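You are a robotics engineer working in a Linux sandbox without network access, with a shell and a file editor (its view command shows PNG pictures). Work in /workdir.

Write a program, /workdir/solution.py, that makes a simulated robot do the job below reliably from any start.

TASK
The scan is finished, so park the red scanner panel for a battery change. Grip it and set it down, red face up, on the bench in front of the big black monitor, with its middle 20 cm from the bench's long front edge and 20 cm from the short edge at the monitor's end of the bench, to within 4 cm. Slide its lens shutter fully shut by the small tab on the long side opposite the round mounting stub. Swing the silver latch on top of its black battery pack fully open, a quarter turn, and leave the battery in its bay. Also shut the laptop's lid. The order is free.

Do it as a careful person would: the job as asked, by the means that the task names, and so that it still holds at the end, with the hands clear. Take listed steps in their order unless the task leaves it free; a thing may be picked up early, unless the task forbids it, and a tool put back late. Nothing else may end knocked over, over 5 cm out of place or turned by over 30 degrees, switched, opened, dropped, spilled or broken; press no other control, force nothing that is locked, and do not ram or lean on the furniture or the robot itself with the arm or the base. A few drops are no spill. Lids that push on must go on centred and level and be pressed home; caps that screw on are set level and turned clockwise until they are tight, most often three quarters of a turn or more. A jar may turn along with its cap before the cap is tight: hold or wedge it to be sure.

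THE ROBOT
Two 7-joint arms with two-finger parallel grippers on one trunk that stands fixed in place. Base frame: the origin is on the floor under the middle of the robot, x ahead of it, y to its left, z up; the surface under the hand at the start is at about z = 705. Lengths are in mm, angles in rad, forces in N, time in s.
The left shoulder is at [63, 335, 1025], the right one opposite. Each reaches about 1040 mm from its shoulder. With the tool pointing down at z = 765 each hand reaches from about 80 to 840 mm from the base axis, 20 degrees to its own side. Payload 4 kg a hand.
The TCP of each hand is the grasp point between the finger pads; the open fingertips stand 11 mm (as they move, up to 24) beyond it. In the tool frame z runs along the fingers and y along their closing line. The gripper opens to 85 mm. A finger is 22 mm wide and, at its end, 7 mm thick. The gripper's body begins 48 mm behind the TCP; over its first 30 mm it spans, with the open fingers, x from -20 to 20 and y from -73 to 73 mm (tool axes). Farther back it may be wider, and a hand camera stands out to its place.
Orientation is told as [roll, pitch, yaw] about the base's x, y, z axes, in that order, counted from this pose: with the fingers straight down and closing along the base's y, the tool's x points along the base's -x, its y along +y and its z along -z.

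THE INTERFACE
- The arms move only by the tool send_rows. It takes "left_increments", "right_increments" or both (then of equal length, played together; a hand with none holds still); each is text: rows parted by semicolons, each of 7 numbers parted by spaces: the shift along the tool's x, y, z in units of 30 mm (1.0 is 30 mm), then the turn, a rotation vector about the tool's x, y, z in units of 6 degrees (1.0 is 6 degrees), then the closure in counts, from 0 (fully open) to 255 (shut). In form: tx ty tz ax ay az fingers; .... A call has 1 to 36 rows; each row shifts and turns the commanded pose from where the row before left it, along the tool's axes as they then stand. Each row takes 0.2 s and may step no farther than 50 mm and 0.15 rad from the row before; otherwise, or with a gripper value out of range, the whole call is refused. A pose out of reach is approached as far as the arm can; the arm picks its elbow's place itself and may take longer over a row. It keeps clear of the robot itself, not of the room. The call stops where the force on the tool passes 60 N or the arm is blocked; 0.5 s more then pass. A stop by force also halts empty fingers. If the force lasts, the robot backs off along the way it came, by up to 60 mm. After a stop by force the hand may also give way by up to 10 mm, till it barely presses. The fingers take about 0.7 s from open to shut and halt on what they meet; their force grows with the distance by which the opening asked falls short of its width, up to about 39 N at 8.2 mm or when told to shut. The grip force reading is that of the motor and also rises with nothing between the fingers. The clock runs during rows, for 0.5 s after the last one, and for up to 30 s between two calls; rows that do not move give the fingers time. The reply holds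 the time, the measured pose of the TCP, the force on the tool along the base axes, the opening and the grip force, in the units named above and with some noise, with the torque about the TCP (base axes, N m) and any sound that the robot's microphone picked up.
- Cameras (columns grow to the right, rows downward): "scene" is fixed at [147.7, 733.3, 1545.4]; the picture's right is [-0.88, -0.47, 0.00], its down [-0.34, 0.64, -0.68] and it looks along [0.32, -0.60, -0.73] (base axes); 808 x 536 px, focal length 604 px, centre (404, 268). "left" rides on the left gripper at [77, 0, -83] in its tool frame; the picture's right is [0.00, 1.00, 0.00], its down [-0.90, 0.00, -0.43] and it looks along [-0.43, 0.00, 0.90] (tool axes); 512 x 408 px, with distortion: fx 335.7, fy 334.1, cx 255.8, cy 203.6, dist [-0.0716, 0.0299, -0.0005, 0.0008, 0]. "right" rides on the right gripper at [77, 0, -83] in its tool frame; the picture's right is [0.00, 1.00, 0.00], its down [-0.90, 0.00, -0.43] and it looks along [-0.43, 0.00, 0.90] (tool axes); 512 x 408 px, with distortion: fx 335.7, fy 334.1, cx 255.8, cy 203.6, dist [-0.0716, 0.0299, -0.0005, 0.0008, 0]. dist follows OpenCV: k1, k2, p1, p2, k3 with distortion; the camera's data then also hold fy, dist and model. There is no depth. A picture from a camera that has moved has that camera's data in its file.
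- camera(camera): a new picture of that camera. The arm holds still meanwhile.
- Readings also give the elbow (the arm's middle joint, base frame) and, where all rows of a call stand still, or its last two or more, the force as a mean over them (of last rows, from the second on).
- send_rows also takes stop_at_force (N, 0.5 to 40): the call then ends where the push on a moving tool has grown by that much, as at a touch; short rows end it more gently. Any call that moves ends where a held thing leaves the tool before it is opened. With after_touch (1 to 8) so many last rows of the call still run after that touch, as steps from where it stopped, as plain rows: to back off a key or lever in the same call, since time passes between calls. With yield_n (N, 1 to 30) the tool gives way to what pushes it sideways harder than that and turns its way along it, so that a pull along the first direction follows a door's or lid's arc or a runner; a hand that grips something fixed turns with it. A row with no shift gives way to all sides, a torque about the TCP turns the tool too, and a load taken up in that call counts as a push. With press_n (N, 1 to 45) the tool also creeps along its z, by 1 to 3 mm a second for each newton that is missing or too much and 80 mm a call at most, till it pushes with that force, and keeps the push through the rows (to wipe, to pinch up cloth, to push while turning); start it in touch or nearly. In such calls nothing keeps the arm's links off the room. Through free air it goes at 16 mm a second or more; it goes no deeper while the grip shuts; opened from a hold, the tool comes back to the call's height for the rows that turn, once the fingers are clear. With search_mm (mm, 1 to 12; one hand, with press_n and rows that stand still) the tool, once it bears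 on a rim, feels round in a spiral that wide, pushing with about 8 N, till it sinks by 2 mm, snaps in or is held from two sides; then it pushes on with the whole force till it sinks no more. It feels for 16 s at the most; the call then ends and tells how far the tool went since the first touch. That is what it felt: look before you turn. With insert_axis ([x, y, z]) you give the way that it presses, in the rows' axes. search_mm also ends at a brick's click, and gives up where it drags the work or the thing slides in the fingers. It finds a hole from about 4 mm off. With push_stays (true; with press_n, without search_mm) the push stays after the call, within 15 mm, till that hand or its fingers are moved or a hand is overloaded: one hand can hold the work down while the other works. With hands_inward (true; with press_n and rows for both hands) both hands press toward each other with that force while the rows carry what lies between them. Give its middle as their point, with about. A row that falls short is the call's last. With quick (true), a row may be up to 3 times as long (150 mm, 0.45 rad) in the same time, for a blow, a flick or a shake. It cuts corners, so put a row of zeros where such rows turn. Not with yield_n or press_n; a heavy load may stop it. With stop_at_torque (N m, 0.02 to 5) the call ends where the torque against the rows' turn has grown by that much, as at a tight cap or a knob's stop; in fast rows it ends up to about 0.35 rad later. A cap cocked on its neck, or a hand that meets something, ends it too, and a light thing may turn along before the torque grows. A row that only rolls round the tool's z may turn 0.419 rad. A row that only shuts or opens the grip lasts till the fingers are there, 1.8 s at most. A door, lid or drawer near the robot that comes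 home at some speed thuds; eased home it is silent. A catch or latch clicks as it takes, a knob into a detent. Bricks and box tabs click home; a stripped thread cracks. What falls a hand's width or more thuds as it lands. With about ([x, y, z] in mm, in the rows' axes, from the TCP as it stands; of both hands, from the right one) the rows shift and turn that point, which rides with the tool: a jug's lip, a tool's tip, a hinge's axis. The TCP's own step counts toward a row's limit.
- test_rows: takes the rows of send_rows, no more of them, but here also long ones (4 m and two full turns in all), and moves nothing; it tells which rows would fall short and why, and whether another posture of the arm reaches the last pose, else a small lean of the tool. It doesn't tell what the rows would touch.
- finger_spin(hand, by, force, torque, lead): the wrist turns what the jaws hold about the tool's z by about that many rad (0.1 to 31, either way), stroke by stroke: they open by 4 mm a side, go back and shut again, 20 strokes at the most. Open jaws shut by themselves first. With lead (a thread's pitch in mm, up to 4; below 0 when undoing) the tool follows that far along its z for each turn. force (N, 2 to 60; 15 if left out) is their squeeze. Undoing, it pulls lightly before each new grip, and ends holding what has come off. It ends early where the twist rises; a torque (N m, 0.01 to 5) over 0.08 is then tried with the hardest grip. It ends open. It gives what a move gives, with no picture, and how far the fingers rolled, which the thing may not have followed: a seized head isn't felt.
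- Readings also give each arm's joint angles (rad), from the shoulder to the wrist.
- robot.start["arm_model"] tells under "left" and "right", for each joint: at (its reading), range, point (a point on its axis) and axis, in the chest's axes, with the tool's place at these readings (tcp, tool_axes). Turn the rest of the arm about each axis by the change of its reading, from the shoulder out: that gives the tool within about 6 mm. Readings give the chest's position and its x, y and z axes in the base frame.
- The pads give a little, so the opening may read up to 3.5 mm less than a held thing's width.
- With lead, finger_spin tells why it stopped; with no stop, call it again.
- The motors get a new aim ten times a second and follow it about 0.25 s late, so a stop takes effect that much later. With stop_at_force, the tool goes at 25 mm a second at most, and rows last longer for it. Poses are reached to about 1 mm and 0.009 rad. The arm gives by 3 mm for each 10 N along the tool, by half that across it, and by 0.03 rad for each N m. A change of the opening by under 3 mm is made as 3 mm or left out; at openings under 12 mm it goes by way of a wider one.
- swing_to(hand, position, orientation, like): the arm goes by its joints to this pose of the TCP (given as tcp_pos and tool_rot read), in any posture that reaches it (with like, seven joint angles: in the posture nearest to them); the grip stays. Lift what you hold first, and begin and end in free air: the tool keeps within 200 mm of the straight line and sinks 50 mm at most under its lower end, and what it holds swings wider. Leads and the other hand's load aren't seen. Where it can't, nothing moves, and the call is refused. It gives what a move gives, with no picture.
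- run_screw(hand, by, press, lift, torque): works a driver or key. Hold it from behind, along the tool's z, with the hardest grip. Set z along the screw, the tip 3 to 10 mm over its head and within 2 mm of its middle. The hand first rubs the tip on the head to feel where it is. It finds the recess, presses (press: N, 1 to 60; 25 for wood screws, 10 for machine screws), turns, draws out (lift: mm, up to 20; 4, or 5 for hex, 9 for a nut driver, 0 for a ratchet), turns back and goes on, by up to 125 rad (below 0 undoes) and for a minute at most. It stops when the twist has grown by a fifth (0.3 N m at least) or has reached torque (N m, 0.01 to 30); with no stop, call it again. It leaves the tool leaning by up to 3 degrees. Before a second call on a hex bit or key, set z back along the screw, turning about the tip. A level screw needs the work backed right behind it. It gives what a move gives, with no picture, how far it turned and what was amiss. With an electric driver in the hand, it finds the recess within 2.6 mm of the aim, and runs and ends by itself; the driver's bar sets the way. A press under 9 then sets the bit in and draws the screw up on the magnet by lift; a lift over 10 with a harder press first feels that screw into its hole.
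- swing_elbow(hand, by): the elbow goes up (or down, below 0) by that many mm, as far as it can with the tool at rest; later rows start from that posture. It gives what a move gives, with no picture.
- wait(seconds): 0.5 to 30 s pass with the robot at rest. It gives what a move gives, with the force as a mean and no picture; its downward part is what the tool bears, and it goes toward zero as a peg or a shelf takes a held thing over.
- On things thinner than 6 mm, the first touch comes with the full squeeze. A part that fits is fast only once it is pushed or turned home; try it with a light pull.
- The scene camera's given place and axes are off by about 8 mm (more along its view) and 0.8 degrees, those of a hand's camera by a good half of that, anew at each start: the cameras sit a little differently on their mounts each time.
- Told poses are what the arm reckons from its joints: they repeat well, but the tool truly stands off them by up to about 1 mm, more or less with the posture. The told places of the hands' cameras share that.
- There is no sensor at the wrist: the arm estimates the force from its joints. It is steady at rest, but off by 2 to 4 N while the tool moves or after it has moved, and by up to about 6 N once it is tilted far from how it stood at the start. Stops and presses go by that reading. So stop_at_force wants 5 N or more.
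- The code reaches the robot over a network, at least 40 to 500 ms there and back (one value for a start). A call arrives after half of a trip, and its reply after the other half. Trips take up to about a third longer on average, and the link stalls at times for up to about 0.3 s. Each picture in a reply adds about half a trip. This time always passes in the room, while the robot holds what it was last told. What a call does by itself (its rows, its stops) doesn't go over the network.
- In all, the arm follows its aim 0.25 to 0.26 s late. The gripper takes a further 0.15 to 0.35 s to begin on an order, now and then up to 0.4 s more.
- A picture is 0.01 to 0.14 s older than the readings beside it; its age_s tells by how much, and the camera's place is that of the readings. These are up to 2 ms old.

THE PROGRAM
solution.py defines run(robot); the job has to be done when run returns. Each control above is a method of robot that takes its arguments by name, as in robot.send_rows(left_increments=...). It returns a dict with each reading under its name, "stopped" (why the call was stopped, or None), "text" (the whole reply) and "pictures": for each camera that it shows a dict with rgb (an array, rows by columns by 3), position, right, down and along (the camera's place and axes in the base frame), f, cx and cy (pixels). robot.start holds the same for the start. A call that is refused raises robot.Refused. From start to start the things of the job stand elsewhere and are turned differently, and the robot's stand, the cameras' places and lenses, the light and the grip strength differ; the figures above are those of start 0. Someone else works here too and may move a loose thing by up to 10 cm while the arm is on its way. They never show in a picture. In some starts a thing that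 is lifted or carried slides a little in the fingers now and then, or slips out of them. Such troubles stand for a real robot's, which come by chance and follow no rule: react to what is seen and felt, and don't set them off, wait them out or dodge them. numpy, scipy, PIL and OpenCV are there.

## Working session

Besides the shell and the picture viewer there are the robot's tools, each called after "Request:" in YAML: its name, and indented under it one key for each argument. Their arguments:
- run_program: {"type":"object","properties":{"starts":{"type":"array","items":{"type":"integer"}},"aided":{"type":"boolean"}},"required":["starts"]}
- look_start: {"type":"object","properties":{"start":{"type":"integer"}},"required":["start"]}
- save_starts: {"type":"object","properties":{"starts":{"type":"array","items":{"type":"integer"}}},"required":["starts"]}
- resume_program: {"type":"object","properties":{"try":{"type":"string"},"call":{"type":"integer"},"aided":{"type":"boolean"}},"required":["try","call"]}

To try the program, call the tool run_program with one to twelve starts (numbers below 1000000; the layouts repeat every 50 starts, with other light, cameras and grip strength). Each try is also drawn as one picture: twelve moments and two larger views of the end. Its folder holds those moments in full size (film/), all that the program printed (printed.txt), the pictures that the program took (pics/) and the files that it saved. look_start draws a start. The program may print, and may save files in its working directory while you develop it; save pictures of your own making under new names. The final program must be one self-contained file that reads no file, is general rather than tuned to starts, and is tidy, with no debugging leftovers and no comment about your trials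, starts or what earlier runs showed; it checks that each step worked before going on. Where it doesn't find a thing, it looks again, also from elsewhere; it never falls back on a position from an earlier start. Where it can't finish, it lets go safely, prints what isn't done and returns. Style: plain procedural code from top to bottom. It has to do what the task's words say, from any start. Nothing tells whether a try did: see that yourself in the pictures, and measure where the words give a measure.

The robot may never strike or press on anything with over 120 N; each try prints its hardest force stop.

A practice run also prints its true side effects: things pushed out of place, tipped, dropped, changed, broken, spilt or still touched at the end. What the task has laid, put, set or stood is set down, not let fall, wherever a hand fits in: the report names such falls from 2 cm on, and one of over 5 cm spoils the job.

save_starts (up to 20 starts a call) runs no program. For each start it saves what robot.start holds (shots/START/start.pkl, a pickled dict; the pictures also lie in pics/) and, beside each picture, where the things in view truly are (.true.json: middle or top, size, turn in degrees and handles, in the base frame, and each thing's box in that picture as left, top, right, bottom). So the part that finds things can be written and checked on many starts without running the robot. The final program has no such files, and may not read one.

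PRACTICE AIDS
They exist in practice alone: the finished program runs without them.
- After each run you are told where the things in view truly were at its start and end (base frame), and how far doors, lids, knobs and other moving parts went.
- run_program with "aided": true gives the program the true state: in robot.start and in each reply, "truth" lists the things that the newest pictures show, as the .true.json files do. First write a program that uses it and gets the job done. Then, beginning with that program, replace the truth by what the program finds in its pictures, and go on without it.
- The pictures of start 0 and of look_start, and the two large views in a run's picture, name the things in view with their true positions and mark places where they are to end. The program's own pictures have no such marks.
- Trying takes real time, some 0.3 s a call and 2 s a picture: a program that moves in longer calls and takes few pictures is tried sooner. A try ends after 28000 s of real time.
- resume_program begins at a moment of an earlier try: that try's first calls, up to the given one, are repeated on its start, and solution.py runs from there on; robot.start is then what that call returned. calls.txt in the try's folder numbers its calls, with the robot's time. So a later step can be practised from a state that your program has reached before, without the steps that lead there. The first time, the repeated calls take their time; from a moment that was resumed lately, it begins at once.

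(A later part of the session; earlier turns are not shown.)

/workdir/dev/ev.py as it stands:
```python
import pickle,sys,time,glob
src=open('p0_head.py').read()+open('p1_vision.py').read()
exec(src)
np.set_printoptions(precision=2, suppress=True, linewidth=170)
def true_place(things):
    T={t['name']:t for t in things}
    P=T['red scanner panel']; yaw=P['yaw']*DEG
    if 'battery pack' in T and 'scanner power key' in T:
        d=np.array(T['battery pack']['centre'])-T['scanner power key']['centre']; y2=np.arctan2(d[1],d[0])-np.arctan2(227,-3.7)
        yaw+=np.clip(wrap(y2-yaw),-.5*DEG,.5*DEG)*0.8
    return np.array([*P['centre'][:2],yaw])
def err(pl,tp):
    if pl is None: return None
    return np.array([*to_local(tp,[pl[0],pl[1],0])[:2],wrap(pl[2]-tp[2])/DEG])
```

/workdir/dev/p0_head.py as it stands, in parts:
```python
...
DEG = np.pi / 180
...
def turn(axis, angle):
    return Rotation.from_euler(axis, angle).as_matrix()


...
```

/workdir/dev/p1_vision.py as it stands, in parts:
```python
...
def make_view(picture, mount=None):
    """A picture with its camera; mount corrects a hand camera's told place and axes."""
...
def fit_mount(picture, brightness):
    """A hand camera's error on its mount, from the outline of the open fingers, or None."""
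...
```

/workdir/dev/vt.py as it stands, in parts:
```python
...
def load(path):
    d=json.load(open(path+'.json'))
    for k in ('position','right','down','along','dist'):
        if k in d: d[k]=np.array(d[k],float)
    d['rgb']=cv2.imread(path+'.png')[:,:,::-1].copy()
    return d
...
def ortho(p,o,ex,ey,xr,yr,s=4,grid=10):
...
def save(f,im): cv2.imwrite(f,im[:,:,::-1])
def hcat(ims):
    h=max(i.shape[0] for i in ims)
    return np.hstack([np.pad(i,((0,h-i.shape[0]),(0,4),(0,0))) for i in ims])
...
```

View /tmp/a.png

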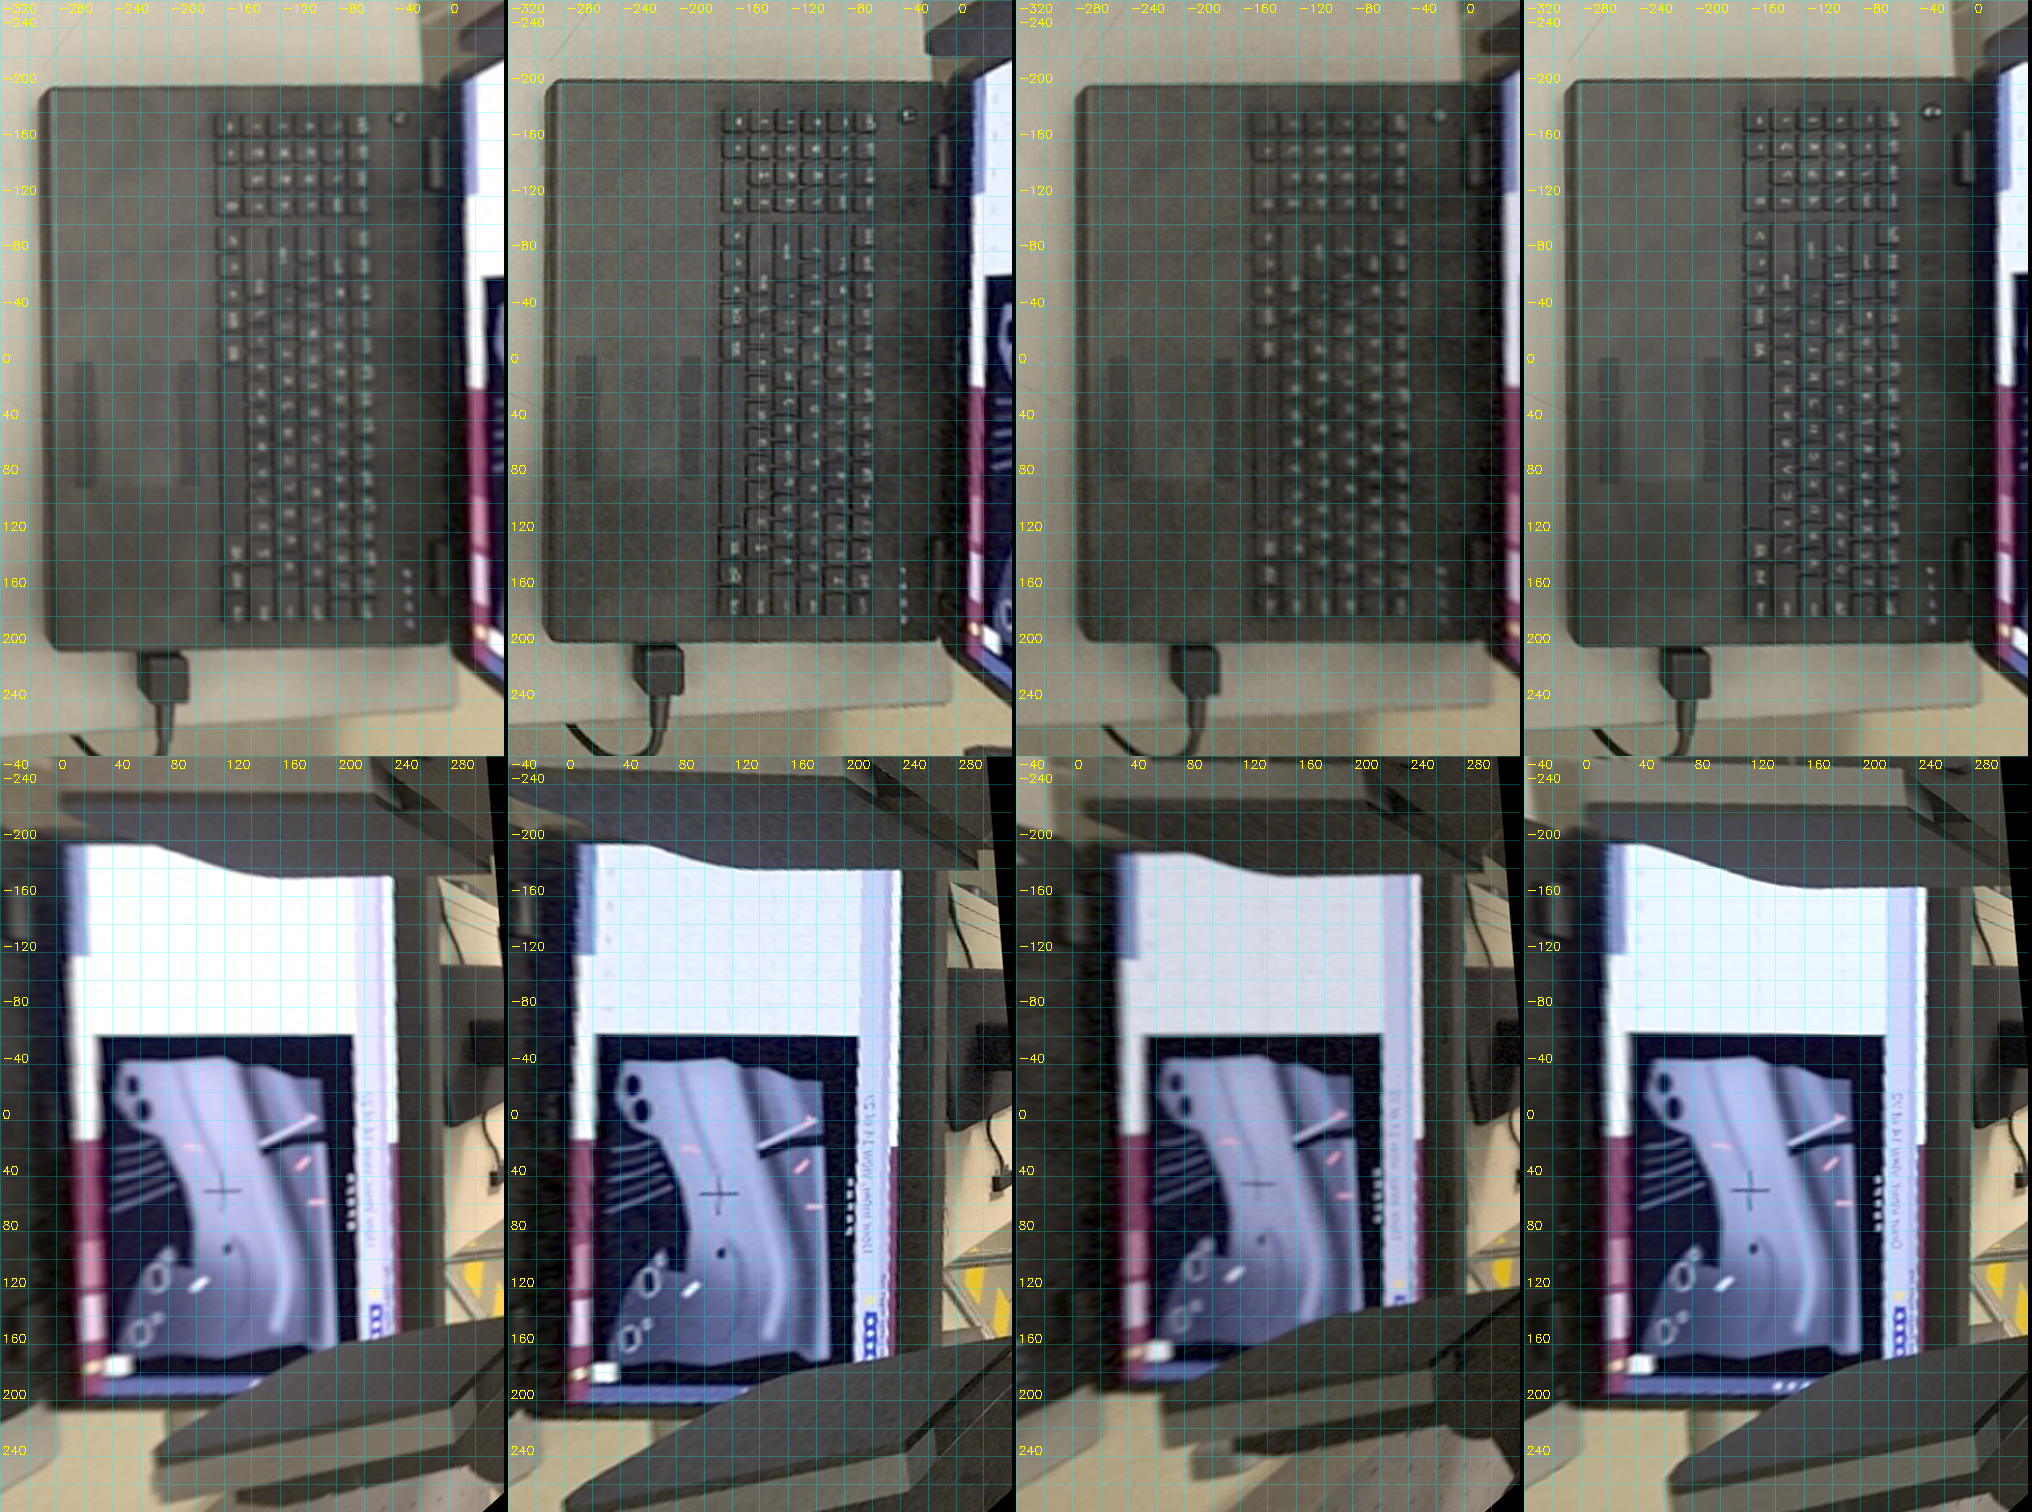

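```bash
cd /workdir/dev; cat > m3.py <<'E'
exec(open('ev.py').read())
import vt
ims=[]; ims2=[]
for s in (17,7,5,13):
    L=pickle.load(open(f'../runs/006_start{s}/log.pkl','rb'))
    T={t['name']:t for l in L for t in l['truth']}
    Ll=[l for l in L if l['hand']=='left']
    m=fit_mount(Ll[0]['pic'],np.mean([l['pic']['rgb'].max(2) for l in Ll],0).astype(np.float32))
    print(s,m)
    pv=np.array(T['laptop lid']['pivot']); B=np.array(T['bench space in front of the monitor']['top'])
    def fix(l):
        v=make_view(l['pic'],m); p=dict(l['pic']); p['position']=v['eye']; p['right'],p['down'],p['along']=v['axes'].T; return p
    ex=turn('z',3*DEG)[:,0]; ey=turn('z',3*DEG)[:,1]
    ims.append(vt.ortho(fix(Ll[1]),B-[210,-180,0],np.array([1.,0,0]),np.array([0,1.,0]),(-140,440),(-360,140),s=.85,grid=0))
    ims2.append(np.vstack([vt.ortho(fix(l),pv-[0,0,z],ex,ey,(-330,-165),(yy-30,yy+30),s=3,grid=10) for l,z,yy in ((Ll[2],40,-200),(Ll[2],10,-200),(Ll[2],10,200),(Ll[1],40,200),(Ll[1],10,200))]))
vt.save('/tmp/a.png',np.vstack([vt.hcat(ims)[:,:1980],vt.hcat(ims2)[:,:1980]]))
E
python3 m3.py
```

```text
17 [-0.91 -1.15  0.94  0.   -0.   -0.01]
7 [-1.14  2.86  2.28  0.    0.    0.01]
5 [ 1.01 -4.   -9.85  0.   -0.   -0.  ]
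13 [-2.82 -1.56  2.75  0.    0.    0.  ]
```

View /tmp/a.png

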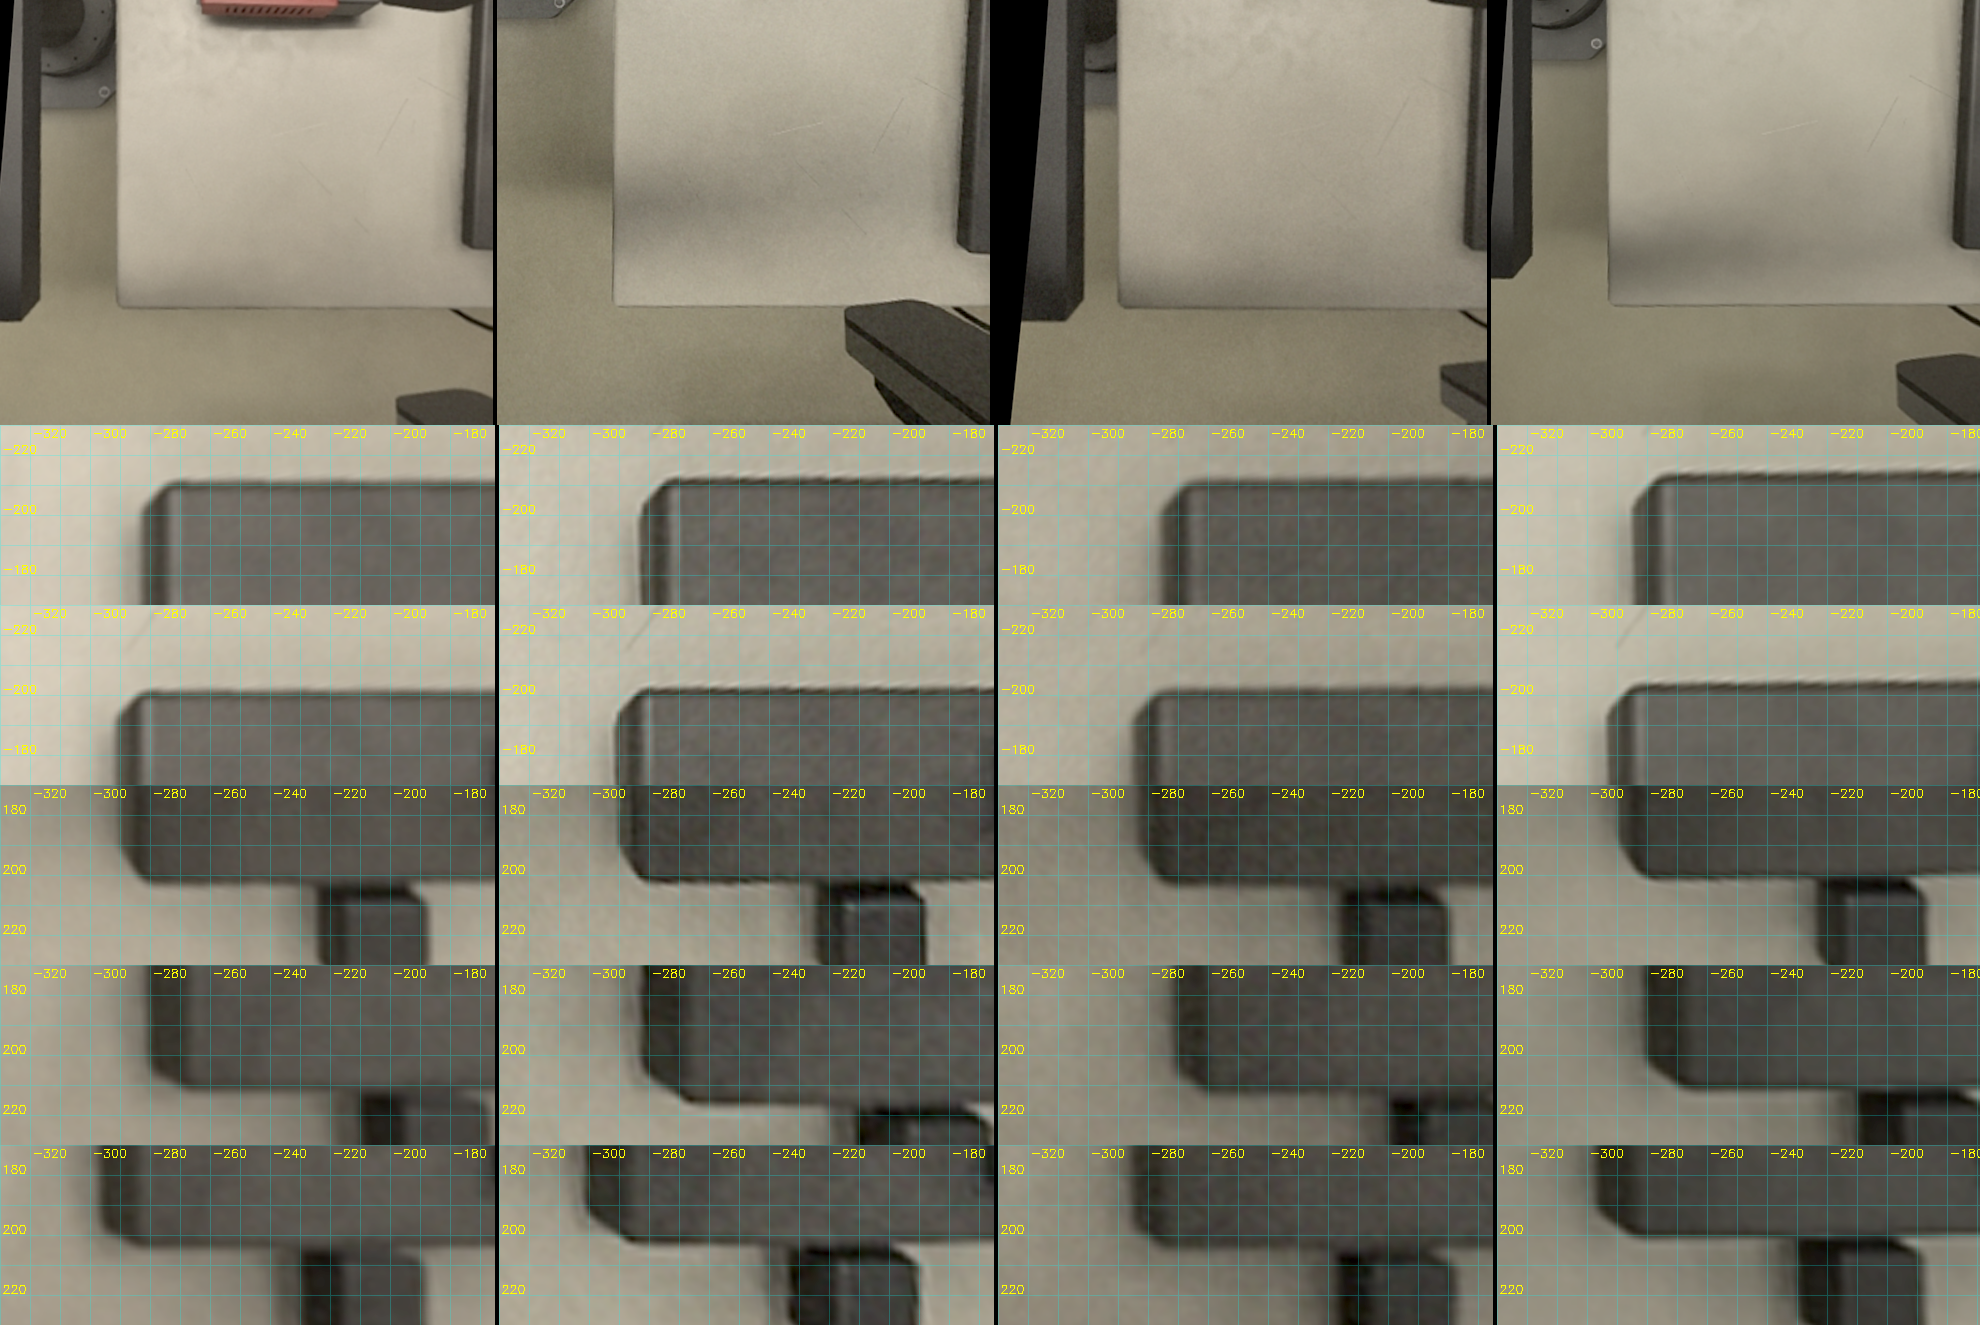

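```bash
cd /workdir; cat dev/e3.py; cut -c1-230 runs/005_start4/printed.txt | head -70
```

```text
def tr(cam='scene'):
    r=snap(cam)
    P=thing(r,'red scanner panel'); s=thing(r,'lens shutter'); l=thing(r,'battery latch'); d=thing(r,'laptop lid')
    print('    truth',P and (P['centre'],P['yaw'],P['tilt']), s and s['now'], l and l['now'], d and d['now'], [x for x in S['r']['text'].split('\n') if 'sound' in x or 'heard' in x])
def run(robot):
    init(robot)
    P=thing(robot.start,'red scanner panel'); c=np.array(P['centre']); c[2]=705; A=rz(np.radians(P['yaw']))
    W=lambda *v: c+A@np.array(v,float)
    h='right'
    for g in (50,100,150,180,200,215,230,255,170):
        grip(h,g,3)
    R=frame([0,0,-1],-A[:,1])
    go(h,[(W(141,45,150),R)])
    snap(h)
    go(h,[(W(141,45,50),R)],stop_at_force=8)
    snap(h)
    for i in range(7):
        rel(h,A@[0,-7,0],hold=3); tr()
    rel(h,A@[0,6,0]); rel(h,[0,0,130]); tr(h)
    R=frame([0,0,-1],A[:,0])
    grip(h,195,3)
    go(h,[(W(-44,91,200),R)]); snap(h)
    go(h,[(W(-44,91,130),R)],stop_at_force=8); tr(h)
    pv=W(-44,52,130); p0=W(-44,91,130)
    for a in (10,20,30,45,60,75,90,100,110,115):
        Q=rz(-np.radians(a))
        go(h,[(pv+Q@(p0-pv),Q@R)],hold=3); tr(h)
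    Q=rz(-np.radians(92)); go(h,[(pv+Q@(p0-pv),Q@R)],hold=3)
    rel(h,[0,0,130]); tr(h)
    go(h,[(np.array([330,-400,1150.]),DOWN)])
    h='left'
    L=thing(robot.start,'laptop lid'); pv=np.array(L['pivot'])
    for eye,tg in [((330,330,1300),(420,330,705)),((520,245,1250),(750,245,750)),((450,245,1000),(800,245,850))]:
        p,R=look_pose(np.array(eye,float),tg,[0,1,0])
        go(h,[(p,R)]); snap(h)
    ax=unit([-0.05,1,0]); f=np.cross(ax,[0,0,1])
    grip(h,255,3)
    def at(a,pitch,rad=240,off=14):
        a=np.radians(a); t=np.radians(pitch)
        u=-f*np.cos(a)+np.array([0,0,1])*np.sin(a); n=f*np.sin(a)+np.array([0,0,1])*np.cos(a)
        z=f*np.sin(t)-np.array([0,0,1])*np.cos(t)
        return pv+u*rad+n*off-z*24,frame(z,ax)
    p,R=at(84,40)
    go(h,[(p+[-30,0,90],R)]); snap(h)
    go(h,[(p,R)],stop_at_force=8); tr()
    for a in (76,68,60,50,40,30,20,12,6,2):
        go(h,[at(a,40*a/84)],hold=3,turn=0.07,step=20); tr()
    rel(h,[0,0,-25],stop_at_force=12); tr()
    print(S['r']['text'])
    rel(h,[0,0,150]); tr()
    grip(h,0,3)
    p,R=look_pose(np.array((520,245,1250),float),(750,245,750),[0,1,0])
    go(h,[(p,R)]); snap(h)
grip t=1.4 right [354.6, -124.9, 1199.7] [0.0, 0.0, 0.0] F [-0.2, 0.3, 0.1] T [-0.04, -0.01, -0.01] w 68.2 0.2 stop None
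grip t=3.0 right [354.6, -124.8, 1199.7] [0.0, 0.0, 0.0] F [-0.2, 0.3, 0.1] T [-0.04, -0.02, -0.01] w 52.3 0.0 stop None
grip t=4.5 right [354.6, -124.8, 1199.7] [0.0, 0.0, 0.0] F [-0.2, 0.3, 0.1] T [-0.05, -0.01, 0.0] w 35.1 0.1 stop None
grip t=6.1 right [354.7, -124.9, 1199.7] [0.0, 0.0, 0.0] F [-0.2, 0.3, 0.1] T [-0.05, -0.01, 0.0] w 25.4 0.0 stop None
grip t=7.6 right [354.7, -124.9, 1199.7] [0.0, 0.0, 0.0] F [-0.2, 0.3, 0.0] T [-0.05, -0.02, 0.0] w 18.3 0.0 stop None
grip t=9.0 right [354.6, -124.9, 1199.7] [0.0, 0.0, 0.0] F [-0.2, 0.3, 0.0] T [-0.04, -0.03, 0.0] w 13.3 0.1 stop None
grip t=10.3 right [354.6, -124.9, 1199.7] [0.0, 0.0, 0.0] F [-0.2, 0.3, 0.0] T [-0.05, 0.0, 0.0] w 9.0 0.0 stop None
grip t=11.9 right [354.7, -124.9, 1199.7] [0.0, 0.0, 0.0] F [-0.2, 0.3, 0.1] T [-0.05, 0.01, 0.0] w 0.0 23.4 stop None
grip t=13.6 right [354.6, -124.8, 1199.7] [0.0, 0.0, 0.0] F [-0.3, 0.3, 0.0] T [-0.05, -0.02, -0.01] w 28.1 0.1 stop None
 t=16.8 right [370.9, 52.9, 854.4] [0.0, -0.005, -1.569] F [0.4, -0.6, 0.2] T [0.12, -0.06, 0.22] w 28.1 0.1 stop None
 t=21.4 right [373.3, 53.3, 756.2] [-0.003, 0.004, -1.567] F [0.4, 0.7, 1.3] T [-0.22, -0.18, 0.09] w 28.1 0.0 stop None
 t=22.8 right [379.9, 53.1, 755.4] [-0.003, 0.004, -1.567] F [-0.5, 0.2, 0.1] T [0.0, -0.3, 0.07] w 28.1 0.1 stop None
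    truth ([417.0, -88.0, 755.0], 90.0, 0) 34.0 0.0 75.0 []
 t=24.3 right [386.3, 53.0, 755.7] [-0.003, 0.004, -1.567] F [-1.6, -0.8, 0.5] T [0.07, -0.06, 0.15] w 28.1 0.3 stop None
    truth ([417.0, -88.0, 755.0], 90.0, 0) 29.2 0.0 75.0 []
 t=25.8 right [393.8, 53.2, 755.9] [-0.003, 0.004, -1.567] F [-0.6, -0.9, 0.3] T [0.02, -0.17, 0.12] w 28.1 0.1 stop None
    truth ([417.0, -88.0, 755.0], 90.0, 0) 21.5 0.0 75.0 []
 t=27.2 right [400.6, 53.0, 755.9] [-0.003, 0.004, -1.567] F [-1.6, -1.0, 0.2] T [-0.03, -0.16, 0.02] w 28.1 0.4 stop None
    truth ([417.0, -88.0, 755.0], 90.0, 0) 15.1 0.0 75.0 []
 t=28.6 right [407.9, 53.0, 755.9] [-0.003, 0.004, -1.567] F [-1.9, 1.0, 0.3] T [-0.14, -0.3, 0.03] w 28.1 0.4 stop None
    truth ([417.0, -88.0, 755.0], 90.0, 0) 7.6 0.0 75.0 []
 t=30.1 right [414.7, 52.9, 755.7] [-0.003, 0.005, -1.567] F [-1.7, 0.1, 0.6] T [0.0, -0.23, 0.03] w 28.1 1.2 stop None
    truth ([417.0, -88.0, 755.0], 90.0, 0) 0.9 0.0 75.0 []
 t=31.6 right [416.7, 53.2, 755.6] [-0.014, 0.002, -1.566] F [-7.5, -1.1, 2.3] T [-0.17, -0.11, 0.05] w 29.2 3.8 stop None
    truth ([417.0, -88.0, 755.0], 90.0, 0) -0.0 0.0 75.0 []
 t=32.4 right [415.6, 53.1, 756.0] [-0.005, 0.004, -1.567] F [-2.0, -0.3, 0.9] T [-0.14, -0.38, 0.06] w 28.5 0.6 stop None
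 t=34.3 right [415.0, 53.5, 884.8] [-0.003, 0.004, -1.567] F [0.7, -0.1, 0.7] T [0.24, -0.04, 0.06] w 28.1 0.0 stop None
    truth ([417.0, -87.0, 755.0], 90.0, 0) -0.0 0.0 75.0 []
grip t=36.5 right [415.1, 53.5, 886.0] [-0.003, 0.004, -1.567] F [0.8, -0.3, -0.6] T [0.22, -0.03, 0.03] w 19.9 0.1 stop None
 t=39.6 right [325.2, -131.5, 904.9] [0.005, -0.005, -0.003] F [-0.2, -0.6, 0.2] T [0.09, -0.14, 0.09] w 19.9 0.0 stop None
 t=43.1 right [326.1, -132.5, 834.8] [-0.002, 0.003, -0.004] F [-0.2, 0.7, 0.9] T [-0.09, -0.3, 0.22] w 19.9 0.0 stop None
    truth ([417.0, -87.0, 755.0], 90.0, 0) -0.0 0.0 75.0 []
 t=44.7 right [326.2, -125.4, 834.6] [-0.002, 0.004, -0.171] F [-0.4, -0.5, 0.2] T [0.09, -0.24, 0.15] w 19.9 0.4 stop None
    truth ([417.0, -87.0, 755.0], 90.0, 0) 0.0 0.6 75.0 []
 t=46.4 right [328.9, -118.7, 834.8] [0.002, 0.0, -0.351] F [0.8, -1.2, 0.7] T [0.14, 0.0, -0.16] w 19.9 0.0 stop None
    truth ([417.0, -87.0, 755.0], 90.0, 0) 0.0 11.4 75.0 []
 t=48.0 right [330.3, -112.5, 835.0] [-0.003, -0.004, -0.522] F [-0.2, -1.0, 0.6] T [0.23, -0.19, 0.14] w 19.9 0.1 stop None
    truth ([417.0, -87.0, 755.0], 90.0, 0) 0.0 21.3 75.0 []
 t=49.8 right [338.0, -104.5, 835.1] [0.005, 0.0, -0.785] F [-0.8, -1.2, 0.5] T [0.14, -0.47, 0.12] w 19.9 0.0 stop None
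    truth ([417.0, -87.0, 755.0], 90.0, 0) 0.0 38.0 75.0 []
 t=51.7 right [345.7, -98.0, 835.2] [0.002, 0.002, -1.049] F [0.7, -0.5, 0.6] T [0.12, -0.06, 0.06] w 19.9 0.1 stop None
    truth ([417.0, -87.0, 755.0], 90.0, 0) 0.0 52.7 75.0 []
 t=53.5 right [354.2, -94.2, 835.2] [0.0, 0.002, -1.302] F [-0.5, -0.8, 1.1] T [0.12, -0.29, 0.11] w 19.9 0.0 stop None
    truth ([417.0, -87.0, 755.0], 90.0, 0) 0.0 67.1 75.0 []
 t=55.3 right [365.7, -93.3, 834.4] [0.0, -0.003, -1.576] F [-0.5, 0.0, -0.4] T [-0.03, -0.29, -0.1] w 19.9 0.1 stop None
    truth ([417.0, -87.0, 755.0], 90.0, 0) 0.0 84.1 75.0 []
 t=57.0 right [369.6, -93.8, 834.7] [-0.005, -0.005, -1.745] F [-3.5, -1.0, 0.9] T [0.12, 0.05, 0.29] w 20.3 1.1 stop None
    truth ([417.0, -87.0, 755.0], 90.0, 0) -0.0 90.0 75.0 ['heard: click']
 t=58.6 right [369.2, -95.4, 834.5] [-0.016, -0.006, -1.906] F [-17.1, 0.4, 3.6] T [-0.18, -0.01, 0.29] w 22.2 7.3 stop None
    truth ([417.0, -88.0, 755.0], 90.0, 0) 0.0 90.0 75.0 []
 t=60.0 right [387.0, -97.0, 834.3] [0.012, 0.004, -2.014] F [-9.4, -1.4, -1.0] T [-0.1, -0.21, 0.12] w 21.1 3.2 stop None
    truth ([438.0, -88.0, 755.0], 91.0, 0) 0.0 90.0 75.0 []
 t=62.1 right [371.8, -92.0, 836.8] [0.01, 0.003, -1.616] F [0.4, 0.3, -0.3] T [0.19, -0.08, 0.12] w 19.9 0.0 stop None
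 t=63.2 right [371.2, -93.0, 967.0] [0.012, 0.005, -1.616] F [0.6, -0.3, 0.2] T [0.1, -0.05, 0.1] w 19.9 0.1 stop None
    truth ([438.0, -88.0, 755.0], 91.0, 0) 0.0 72.5 75.0 []
 t=67.1 right [331.9, -399.7, 1149.2] [0.005, 0.005, 0.0] F [0.2, 1.1, 0.5] T [-0.08, -0.03, 0.09] w 19.9 0.1 stop None
 t=69.5 left [378.7, 330.7, 1198.3] [-0.005, 0.278, 0.002] F [-0.4, -1.4, -0.3] T [0.35, 0.0, -0.04] w 85.0 0.0 stop None
 t=71.4 left [594.9, 243.2, 1161.1] [0.003, 0.039, -0.009] F [-0.7, -0.3, -0.3] T [0.07, 0.01, -0.06] w 85.0 0.0 stop None
 t=74.5 left [563.6, 245.8, 987.7] [-0.002, -0.726, 0.005] F [0.5, -0.9, -0.4] T [-0.07, 0.1, 0.03] w 85.0 0.0 stop None
grip t=76.7 left [563.8, 246.0, 988.2] [-0.004, -0.726, 0.007] F [0.6, -0.9, 0.0] T [-0.05, 0.16, -0.02] w 0.0 22.2 stop None
 t=79.5 left [846.3, 243.4, 1094.0] [0.007, -0.698, 0.042] F [-0.4, -1.8, -0.2] T [0.13, -0.09, 0.01] w 0.0 21.9 stop None
 t=83.9 left [876.7, 243.2, 1002.6] [0.005, -0.698, 0.051] F [-0.4, -1.1, 1.1] T [0.05, 0.08, -0.03] w 0.0 21.4 stop None
    truth ([438.0, -88.0, 755.0], 91.0, 0) 0.0 72.5 75.0 []
 t=85.6 left [845.0, 242.7, 1002.3] [-0.002, -0.632, 0.045] F [3.6, 0.5, 2.0] T [0.04, 0.25, -0.09] w 0.0 22.0 stop None
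    truth ([438.0, -88.0, 755.0], 91.0, 0) 0.0 72.5 71.9 []
 t=87.2 left [812.6, 240.1, 991.7] [-0.007, -0.564, 0.056] F [-0.2, -0.2, -0.3] T [-0.07, 0.09, -0.13] w 0.0 22.1 stop None
    truth ([438.0, -88.0, 755.0], 91.0, 0) 0.0 72.5 65.3 []
 t=89.6 left [784.6, 239.5, 981.0] [0.002, -0.504, 0.05] F [1.6, -0.6, 0.6] T [0.03, 0.02, 0.11] w 0.0 21.8 stop None
    truth ([438.0, -88.0, 755.0], 91.0, 0) 0.0 72.5 59.0 []
 t=91.5 left [749.9, 236.9, 959.9] [0.0, -0.41, 0.054] F [1.1, -0.8, 2.5] T [-0.03, 0.06, 0.0] w 0.0 21.8 stop None
```

```bash
cd /workdir; cat dev/e2.py | head -60; cut -c1-230 runs/004_start4/printed.txt | head -40; cat dev/f1.py | head -40
```

```text
def tr(cam='scene'):
    r=snap(cam)
    P=thing(r,'red scanner panel'); s=thing(r,'lens shutter')
    print('    truth',P and (P['centre'],P['yaw'],P['tilt'],P['foot_top_z']), s and s['now'])
def run(robot):
    init(robot)
    P=thing(robot.start,'red scanner panel'); c=np.array(P['centre']); c[2]=705; A=rz(np.radians(P['yaw']))
    W=lambda *v: c+A@np.array(v,float)
    h='right'
    for lean,dz in ((12,-4),(18,-4)):
        P=thing(snap('scene'),'red scanner panel'); c=np.array(P['centre']); c[2]=705; A=rz(np.radians(P['yaw']))
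        t=np.radians(lean); z=A@np.array([np.sin(t),0,-np.cos(t)])
        R=frame(z,-A[:,1])
        g=W(-93.5,0,35)-z*dz
        go(h,[(g-z*170,R)])
        go(h,[(g-z*70,R)])
        go(h,[(g,R)],stop_at_force=10)
        grip(h,255)
        for i in range(7):
            rel(h,[0,0,14],hold=3)
            tr()
        S['r']=robot.wait(seconds=8); show(h); tr()
        for i in range(7):
            rel(h,[0,0,-14],hold=3)
        tr()
        grip(h,0)
        rel(h,-z*150)
 t=3.4 right [417.7, -217.1, 902.2] [0.0, 0.208, -1.574] F [0.2, 0.4, 0.3] T [-0.02, 0.09, 0.09] w 85.0 0.0 stop None
 t=4.6 right [415.5, -194.1, 804.5] [0.0, 0.206, -1.572] F [0.4, -0.8, 1.0] T [0.2, -0.23, 0.24] w 85.0 0.0 stop None
 t=7.9 right [418.0, -180.8, 735.7] [-0.005, 0.215, -1.572] F [0.6, -0.6, 1.8] T [-0.13, -0.07, 0.34] w 85.0 0.1 stop None
grip t=10.1 right [415.6, -178.9, 737.6] [-0.004, 0.209, -1.574] F [-2.5, 0.0, 7.2] T [-0.22, 0.49, -0.24] w 37.4 27.9 stop None
 t=11.4 right [416.0, -180.4, 744.1] [-0.007, 0.19, -1.574] F [0.9, 3.3, -14.0] T [-0.64, 0.12, -0.14] w 37.4 28.4 stop None
    truth ([417.0, -89.0, 758.0], 90.0, 2, [705.0, 811.0]) 34.0
 t=12.9 right [417.4, -181.9, 757.2] [-0.003, 0.161, -1.569] F [-0.2, -1.5, -18.3] T [-1.56, 0.08, 0.18] w 37.4 28.7 stop None
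    truth ([418.0, -91.0, 765.0], 90.0, 5, [704.0, 826.0]) 34.0
 t=14.3 right [417.6, -183.9, 776.6] [0.01, 0.182, -1.562] F [-1.2, -0.8, -20.0] T [-2.02, -0.52, 0.33] w 37.4 28.5 stop None
    truth ([418.0, -93.0, 787.0], 90.0, 4, [726.0, 847.0]) 34.0
 t=16.1 right [418.4, -184.4, 791.4] [0.002, 0.22, -1.569] F [0.5, -0.2, -20.1] T [-2.27, -0.26, -0.02] w 37.4 28.8 stop None
    truth ([419.0, -93.0, 804.0], 90.0, 2, [749.0, 859.0]) 34.0
 t=17.9 right [418.4, -183.3, 804.5] [0.002, 0.211, -1.568] F [0.4, -0.7, -20.9] T [-2.23, -0.3, 0.11] w 37.4 28.5 stop None
    truth ([419.0, -93.0, 817.0], 90.0, 2, [761.0, 873.0]) 34.0
 t=20.1 right [417.7, -182.0, 819.8] [0.0, 0.211, -1.568] F [-0.5, -1.7, -21.1] T [-2.1, -0.45, 0.07] w 37.4 28.3 stop None
    truth ([418.0, -91.0, 832.0], 90.0, 2, [776.0, 888.0]) 34.0
 t=21.6 right [418.1, -182.2, 834.0] [0.002, 0.211, -1.568] F [0.4, 0.5, -20.7] T [-2.47, -0.35, 0.02] w 37.4 28.4 stop None
    truth ([418.0, -91.0, 846.0], 90.0, 2, [790.0, 902.0]) 34.0
 t=30.3 right [418.1, -182.3, 834.0] [0.002, 0.211, -1.568] F [0.2, 0.5, -20.6] T [-2.47, -0.37, 0.02] w 37.4 28.5 stop None
    truth ([418.0, -91.0, 846.0], 90.0, 2, [790.0, 902.0]) 34.0
 t=31.7 right [417.9, -182.6, 820.3] [0.002, 0.211, -1.568] F [0.0, -0.4, -20.5] T [-2.28, -0.56, 0.13] w 37.4 28.1 stop None
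 t=33.1 right [417.4, -182.3, 806.0] [0.002, 0.211, -1.568] F [-0.4, -0.1, -21.0] T [-2.26, -0.65, 0.22] w 37.4 28.6 stop None
 t=34.4 right [417.4, -181.8, 791.8] [0.002, 0.211, -1.568] F [0.6, -0.6, -21.0] T [-2.24, -0.28, 0.26] w 37.4 28.2 stop None
 t=35.8 right [417.2, -181.7, 778.2] [0.002, 0.211, -1.568] F [0.5, -0.2, -20.4] T [-2.31, -0.13, 0.25] w 37.4 27.8 stop None
 t=37.1 right [417.5, -182.1, 764.2] [0.002, 0.211, -1.568] F [0.6, -0.1, -20.5] T [-2.49, -0.26, 0.02] w 37.4 28.5 stop None
 t=38.5 right [417.1, -181.7, 750.0] [0.002, 0.211, -1.568] F [-0.6, -0.6, -20.8] T [-2.34, -0.47, 0.07] w 37.4 28.3 stop None
 t=39.9 right [417.8, -182.6, 739.0] [-0.008, 0.248, -1.569] F [0.0, -2.3, -11.9] T [-0.75, -0.77, 0.36] w 37.4 28.4 stop None
    truth ([418.0, -92.0, 755.0], 90.0, 0, [705.0, 805.0]) 34.0
grip t=42.5 right [417.4, -182.3, 738.7] [-0.007, 0.246, -1.567] F [0.3, 0.4, 0.8] T [0.03, -0.12, 0.17] w 85.0 0.1 stop None
 t=44.6 right [416.7, -207.4, 884.0] [-0.003, 0.215, -1.569] F [-0.5, -0.4, 0.5] T [-0.08, -0.05, 0.17] w 85.0 0.1 stop None
 t=46.3 right [418.8, -239.0, 897.4] [0.007, 0.309, -1.564] F [-0.4, 0.0, 0.5] T [-0.02, -0.2, -0.01] w 85.0 0.2 stop None
 t=48.2 right [417.5, -205.1, 803.3] [-0.002, 0.316, -1.574] F [-0.3, -1.4, 0.8] T [0.25, -0.21, 0.17] w 85.0 0.0 stop None
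 t=51.5 right [418.0, -186.1, 736.0] [-0.003, 0.314, -1.574] F [-0.4, -1.4, 1.7] T [0.18, -0.18, 0.28] w 85.0 0.1 stop None
grip t=53.5 right [418.4, -186.2, 736.8] [-0.007, 0.312, -1.578] F [5.1, -1.1, 1.6] T [0.24, 0.35, 0.67] w 51.9 20.1 stop None
 t=55.4 right [416.1, -186.0, 750.5] [-0.007, 0.314, -1.574] F [-1.2, 1.0, -3.4] T [0.13, -0.57, -0.1] w 37.4 29.2 stop stopped in row 4 (right hand): the held thing left the tool; the commanded pose is now the measured one
    truth ([417.0, -94.0, 755.0], 90.0, 0, [705.0, 804.0]) 34.0
 t=56.8 right [415.3, -185.0, 759.8] [-0.012, 0.307, -1.581] F [-0.7, 2.3, -13.7] T [0.34, 0.0, -0.31] w 37.4 28.5 stop None
    truth ([416.0, -92.0, 760.0], 90.0, 3, [705.0, 815.0]) 34.0
 t=58.3 right [415.1, -186.1, 773.1] [-0.019, 0.286, -1.583] F [-0.8, 2.0, -15.7] T [-1.35, -0.09, -0.29] w 37.4 28.4 stop None
    truth ([416.0, -93.0, 767.0], 89.0, 6, [704.0, 830.0]) 34.0
from vt import *
DOWN=np.diag([-1.,1,-1])
ims=[]
for i,h in ((1,'right'),(2,'left'),(5,'right'),(12,'left')):
    s=pickle.load(open(f'../shots/{i}/start.pkl','rb'))
    p=s['pictures'][h]; R=Rot.from_euler('xyz',s[h+'_tool_rot']).as_matrix()@DOWN; t=np.array(s[h+'_tcp_pos'])
    im=cv2.resize((255*(p['rgb']/255.)**0.55).astype(np.uint8),None,fx=4,fy=4,interpolation=cv2.INTER_CUBIC)
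    for sg in (-1,1):
        pts=np.array([(11,49.5,-25),(11,49.5,11),(11,42.5,11),(-11,42.5,11),(-11,42.5,-25)],float)*[1,sg,1]
        uv=(project(p,t+pts@R.T)+0.5)*4-0.5
        cv2.polylines(im,[uv.astype(np.int32)],False,(0,255,0),1)
    ims.append(im[240*4:390*4])
save('/tmp/a.png',np.vstack(ims))
```

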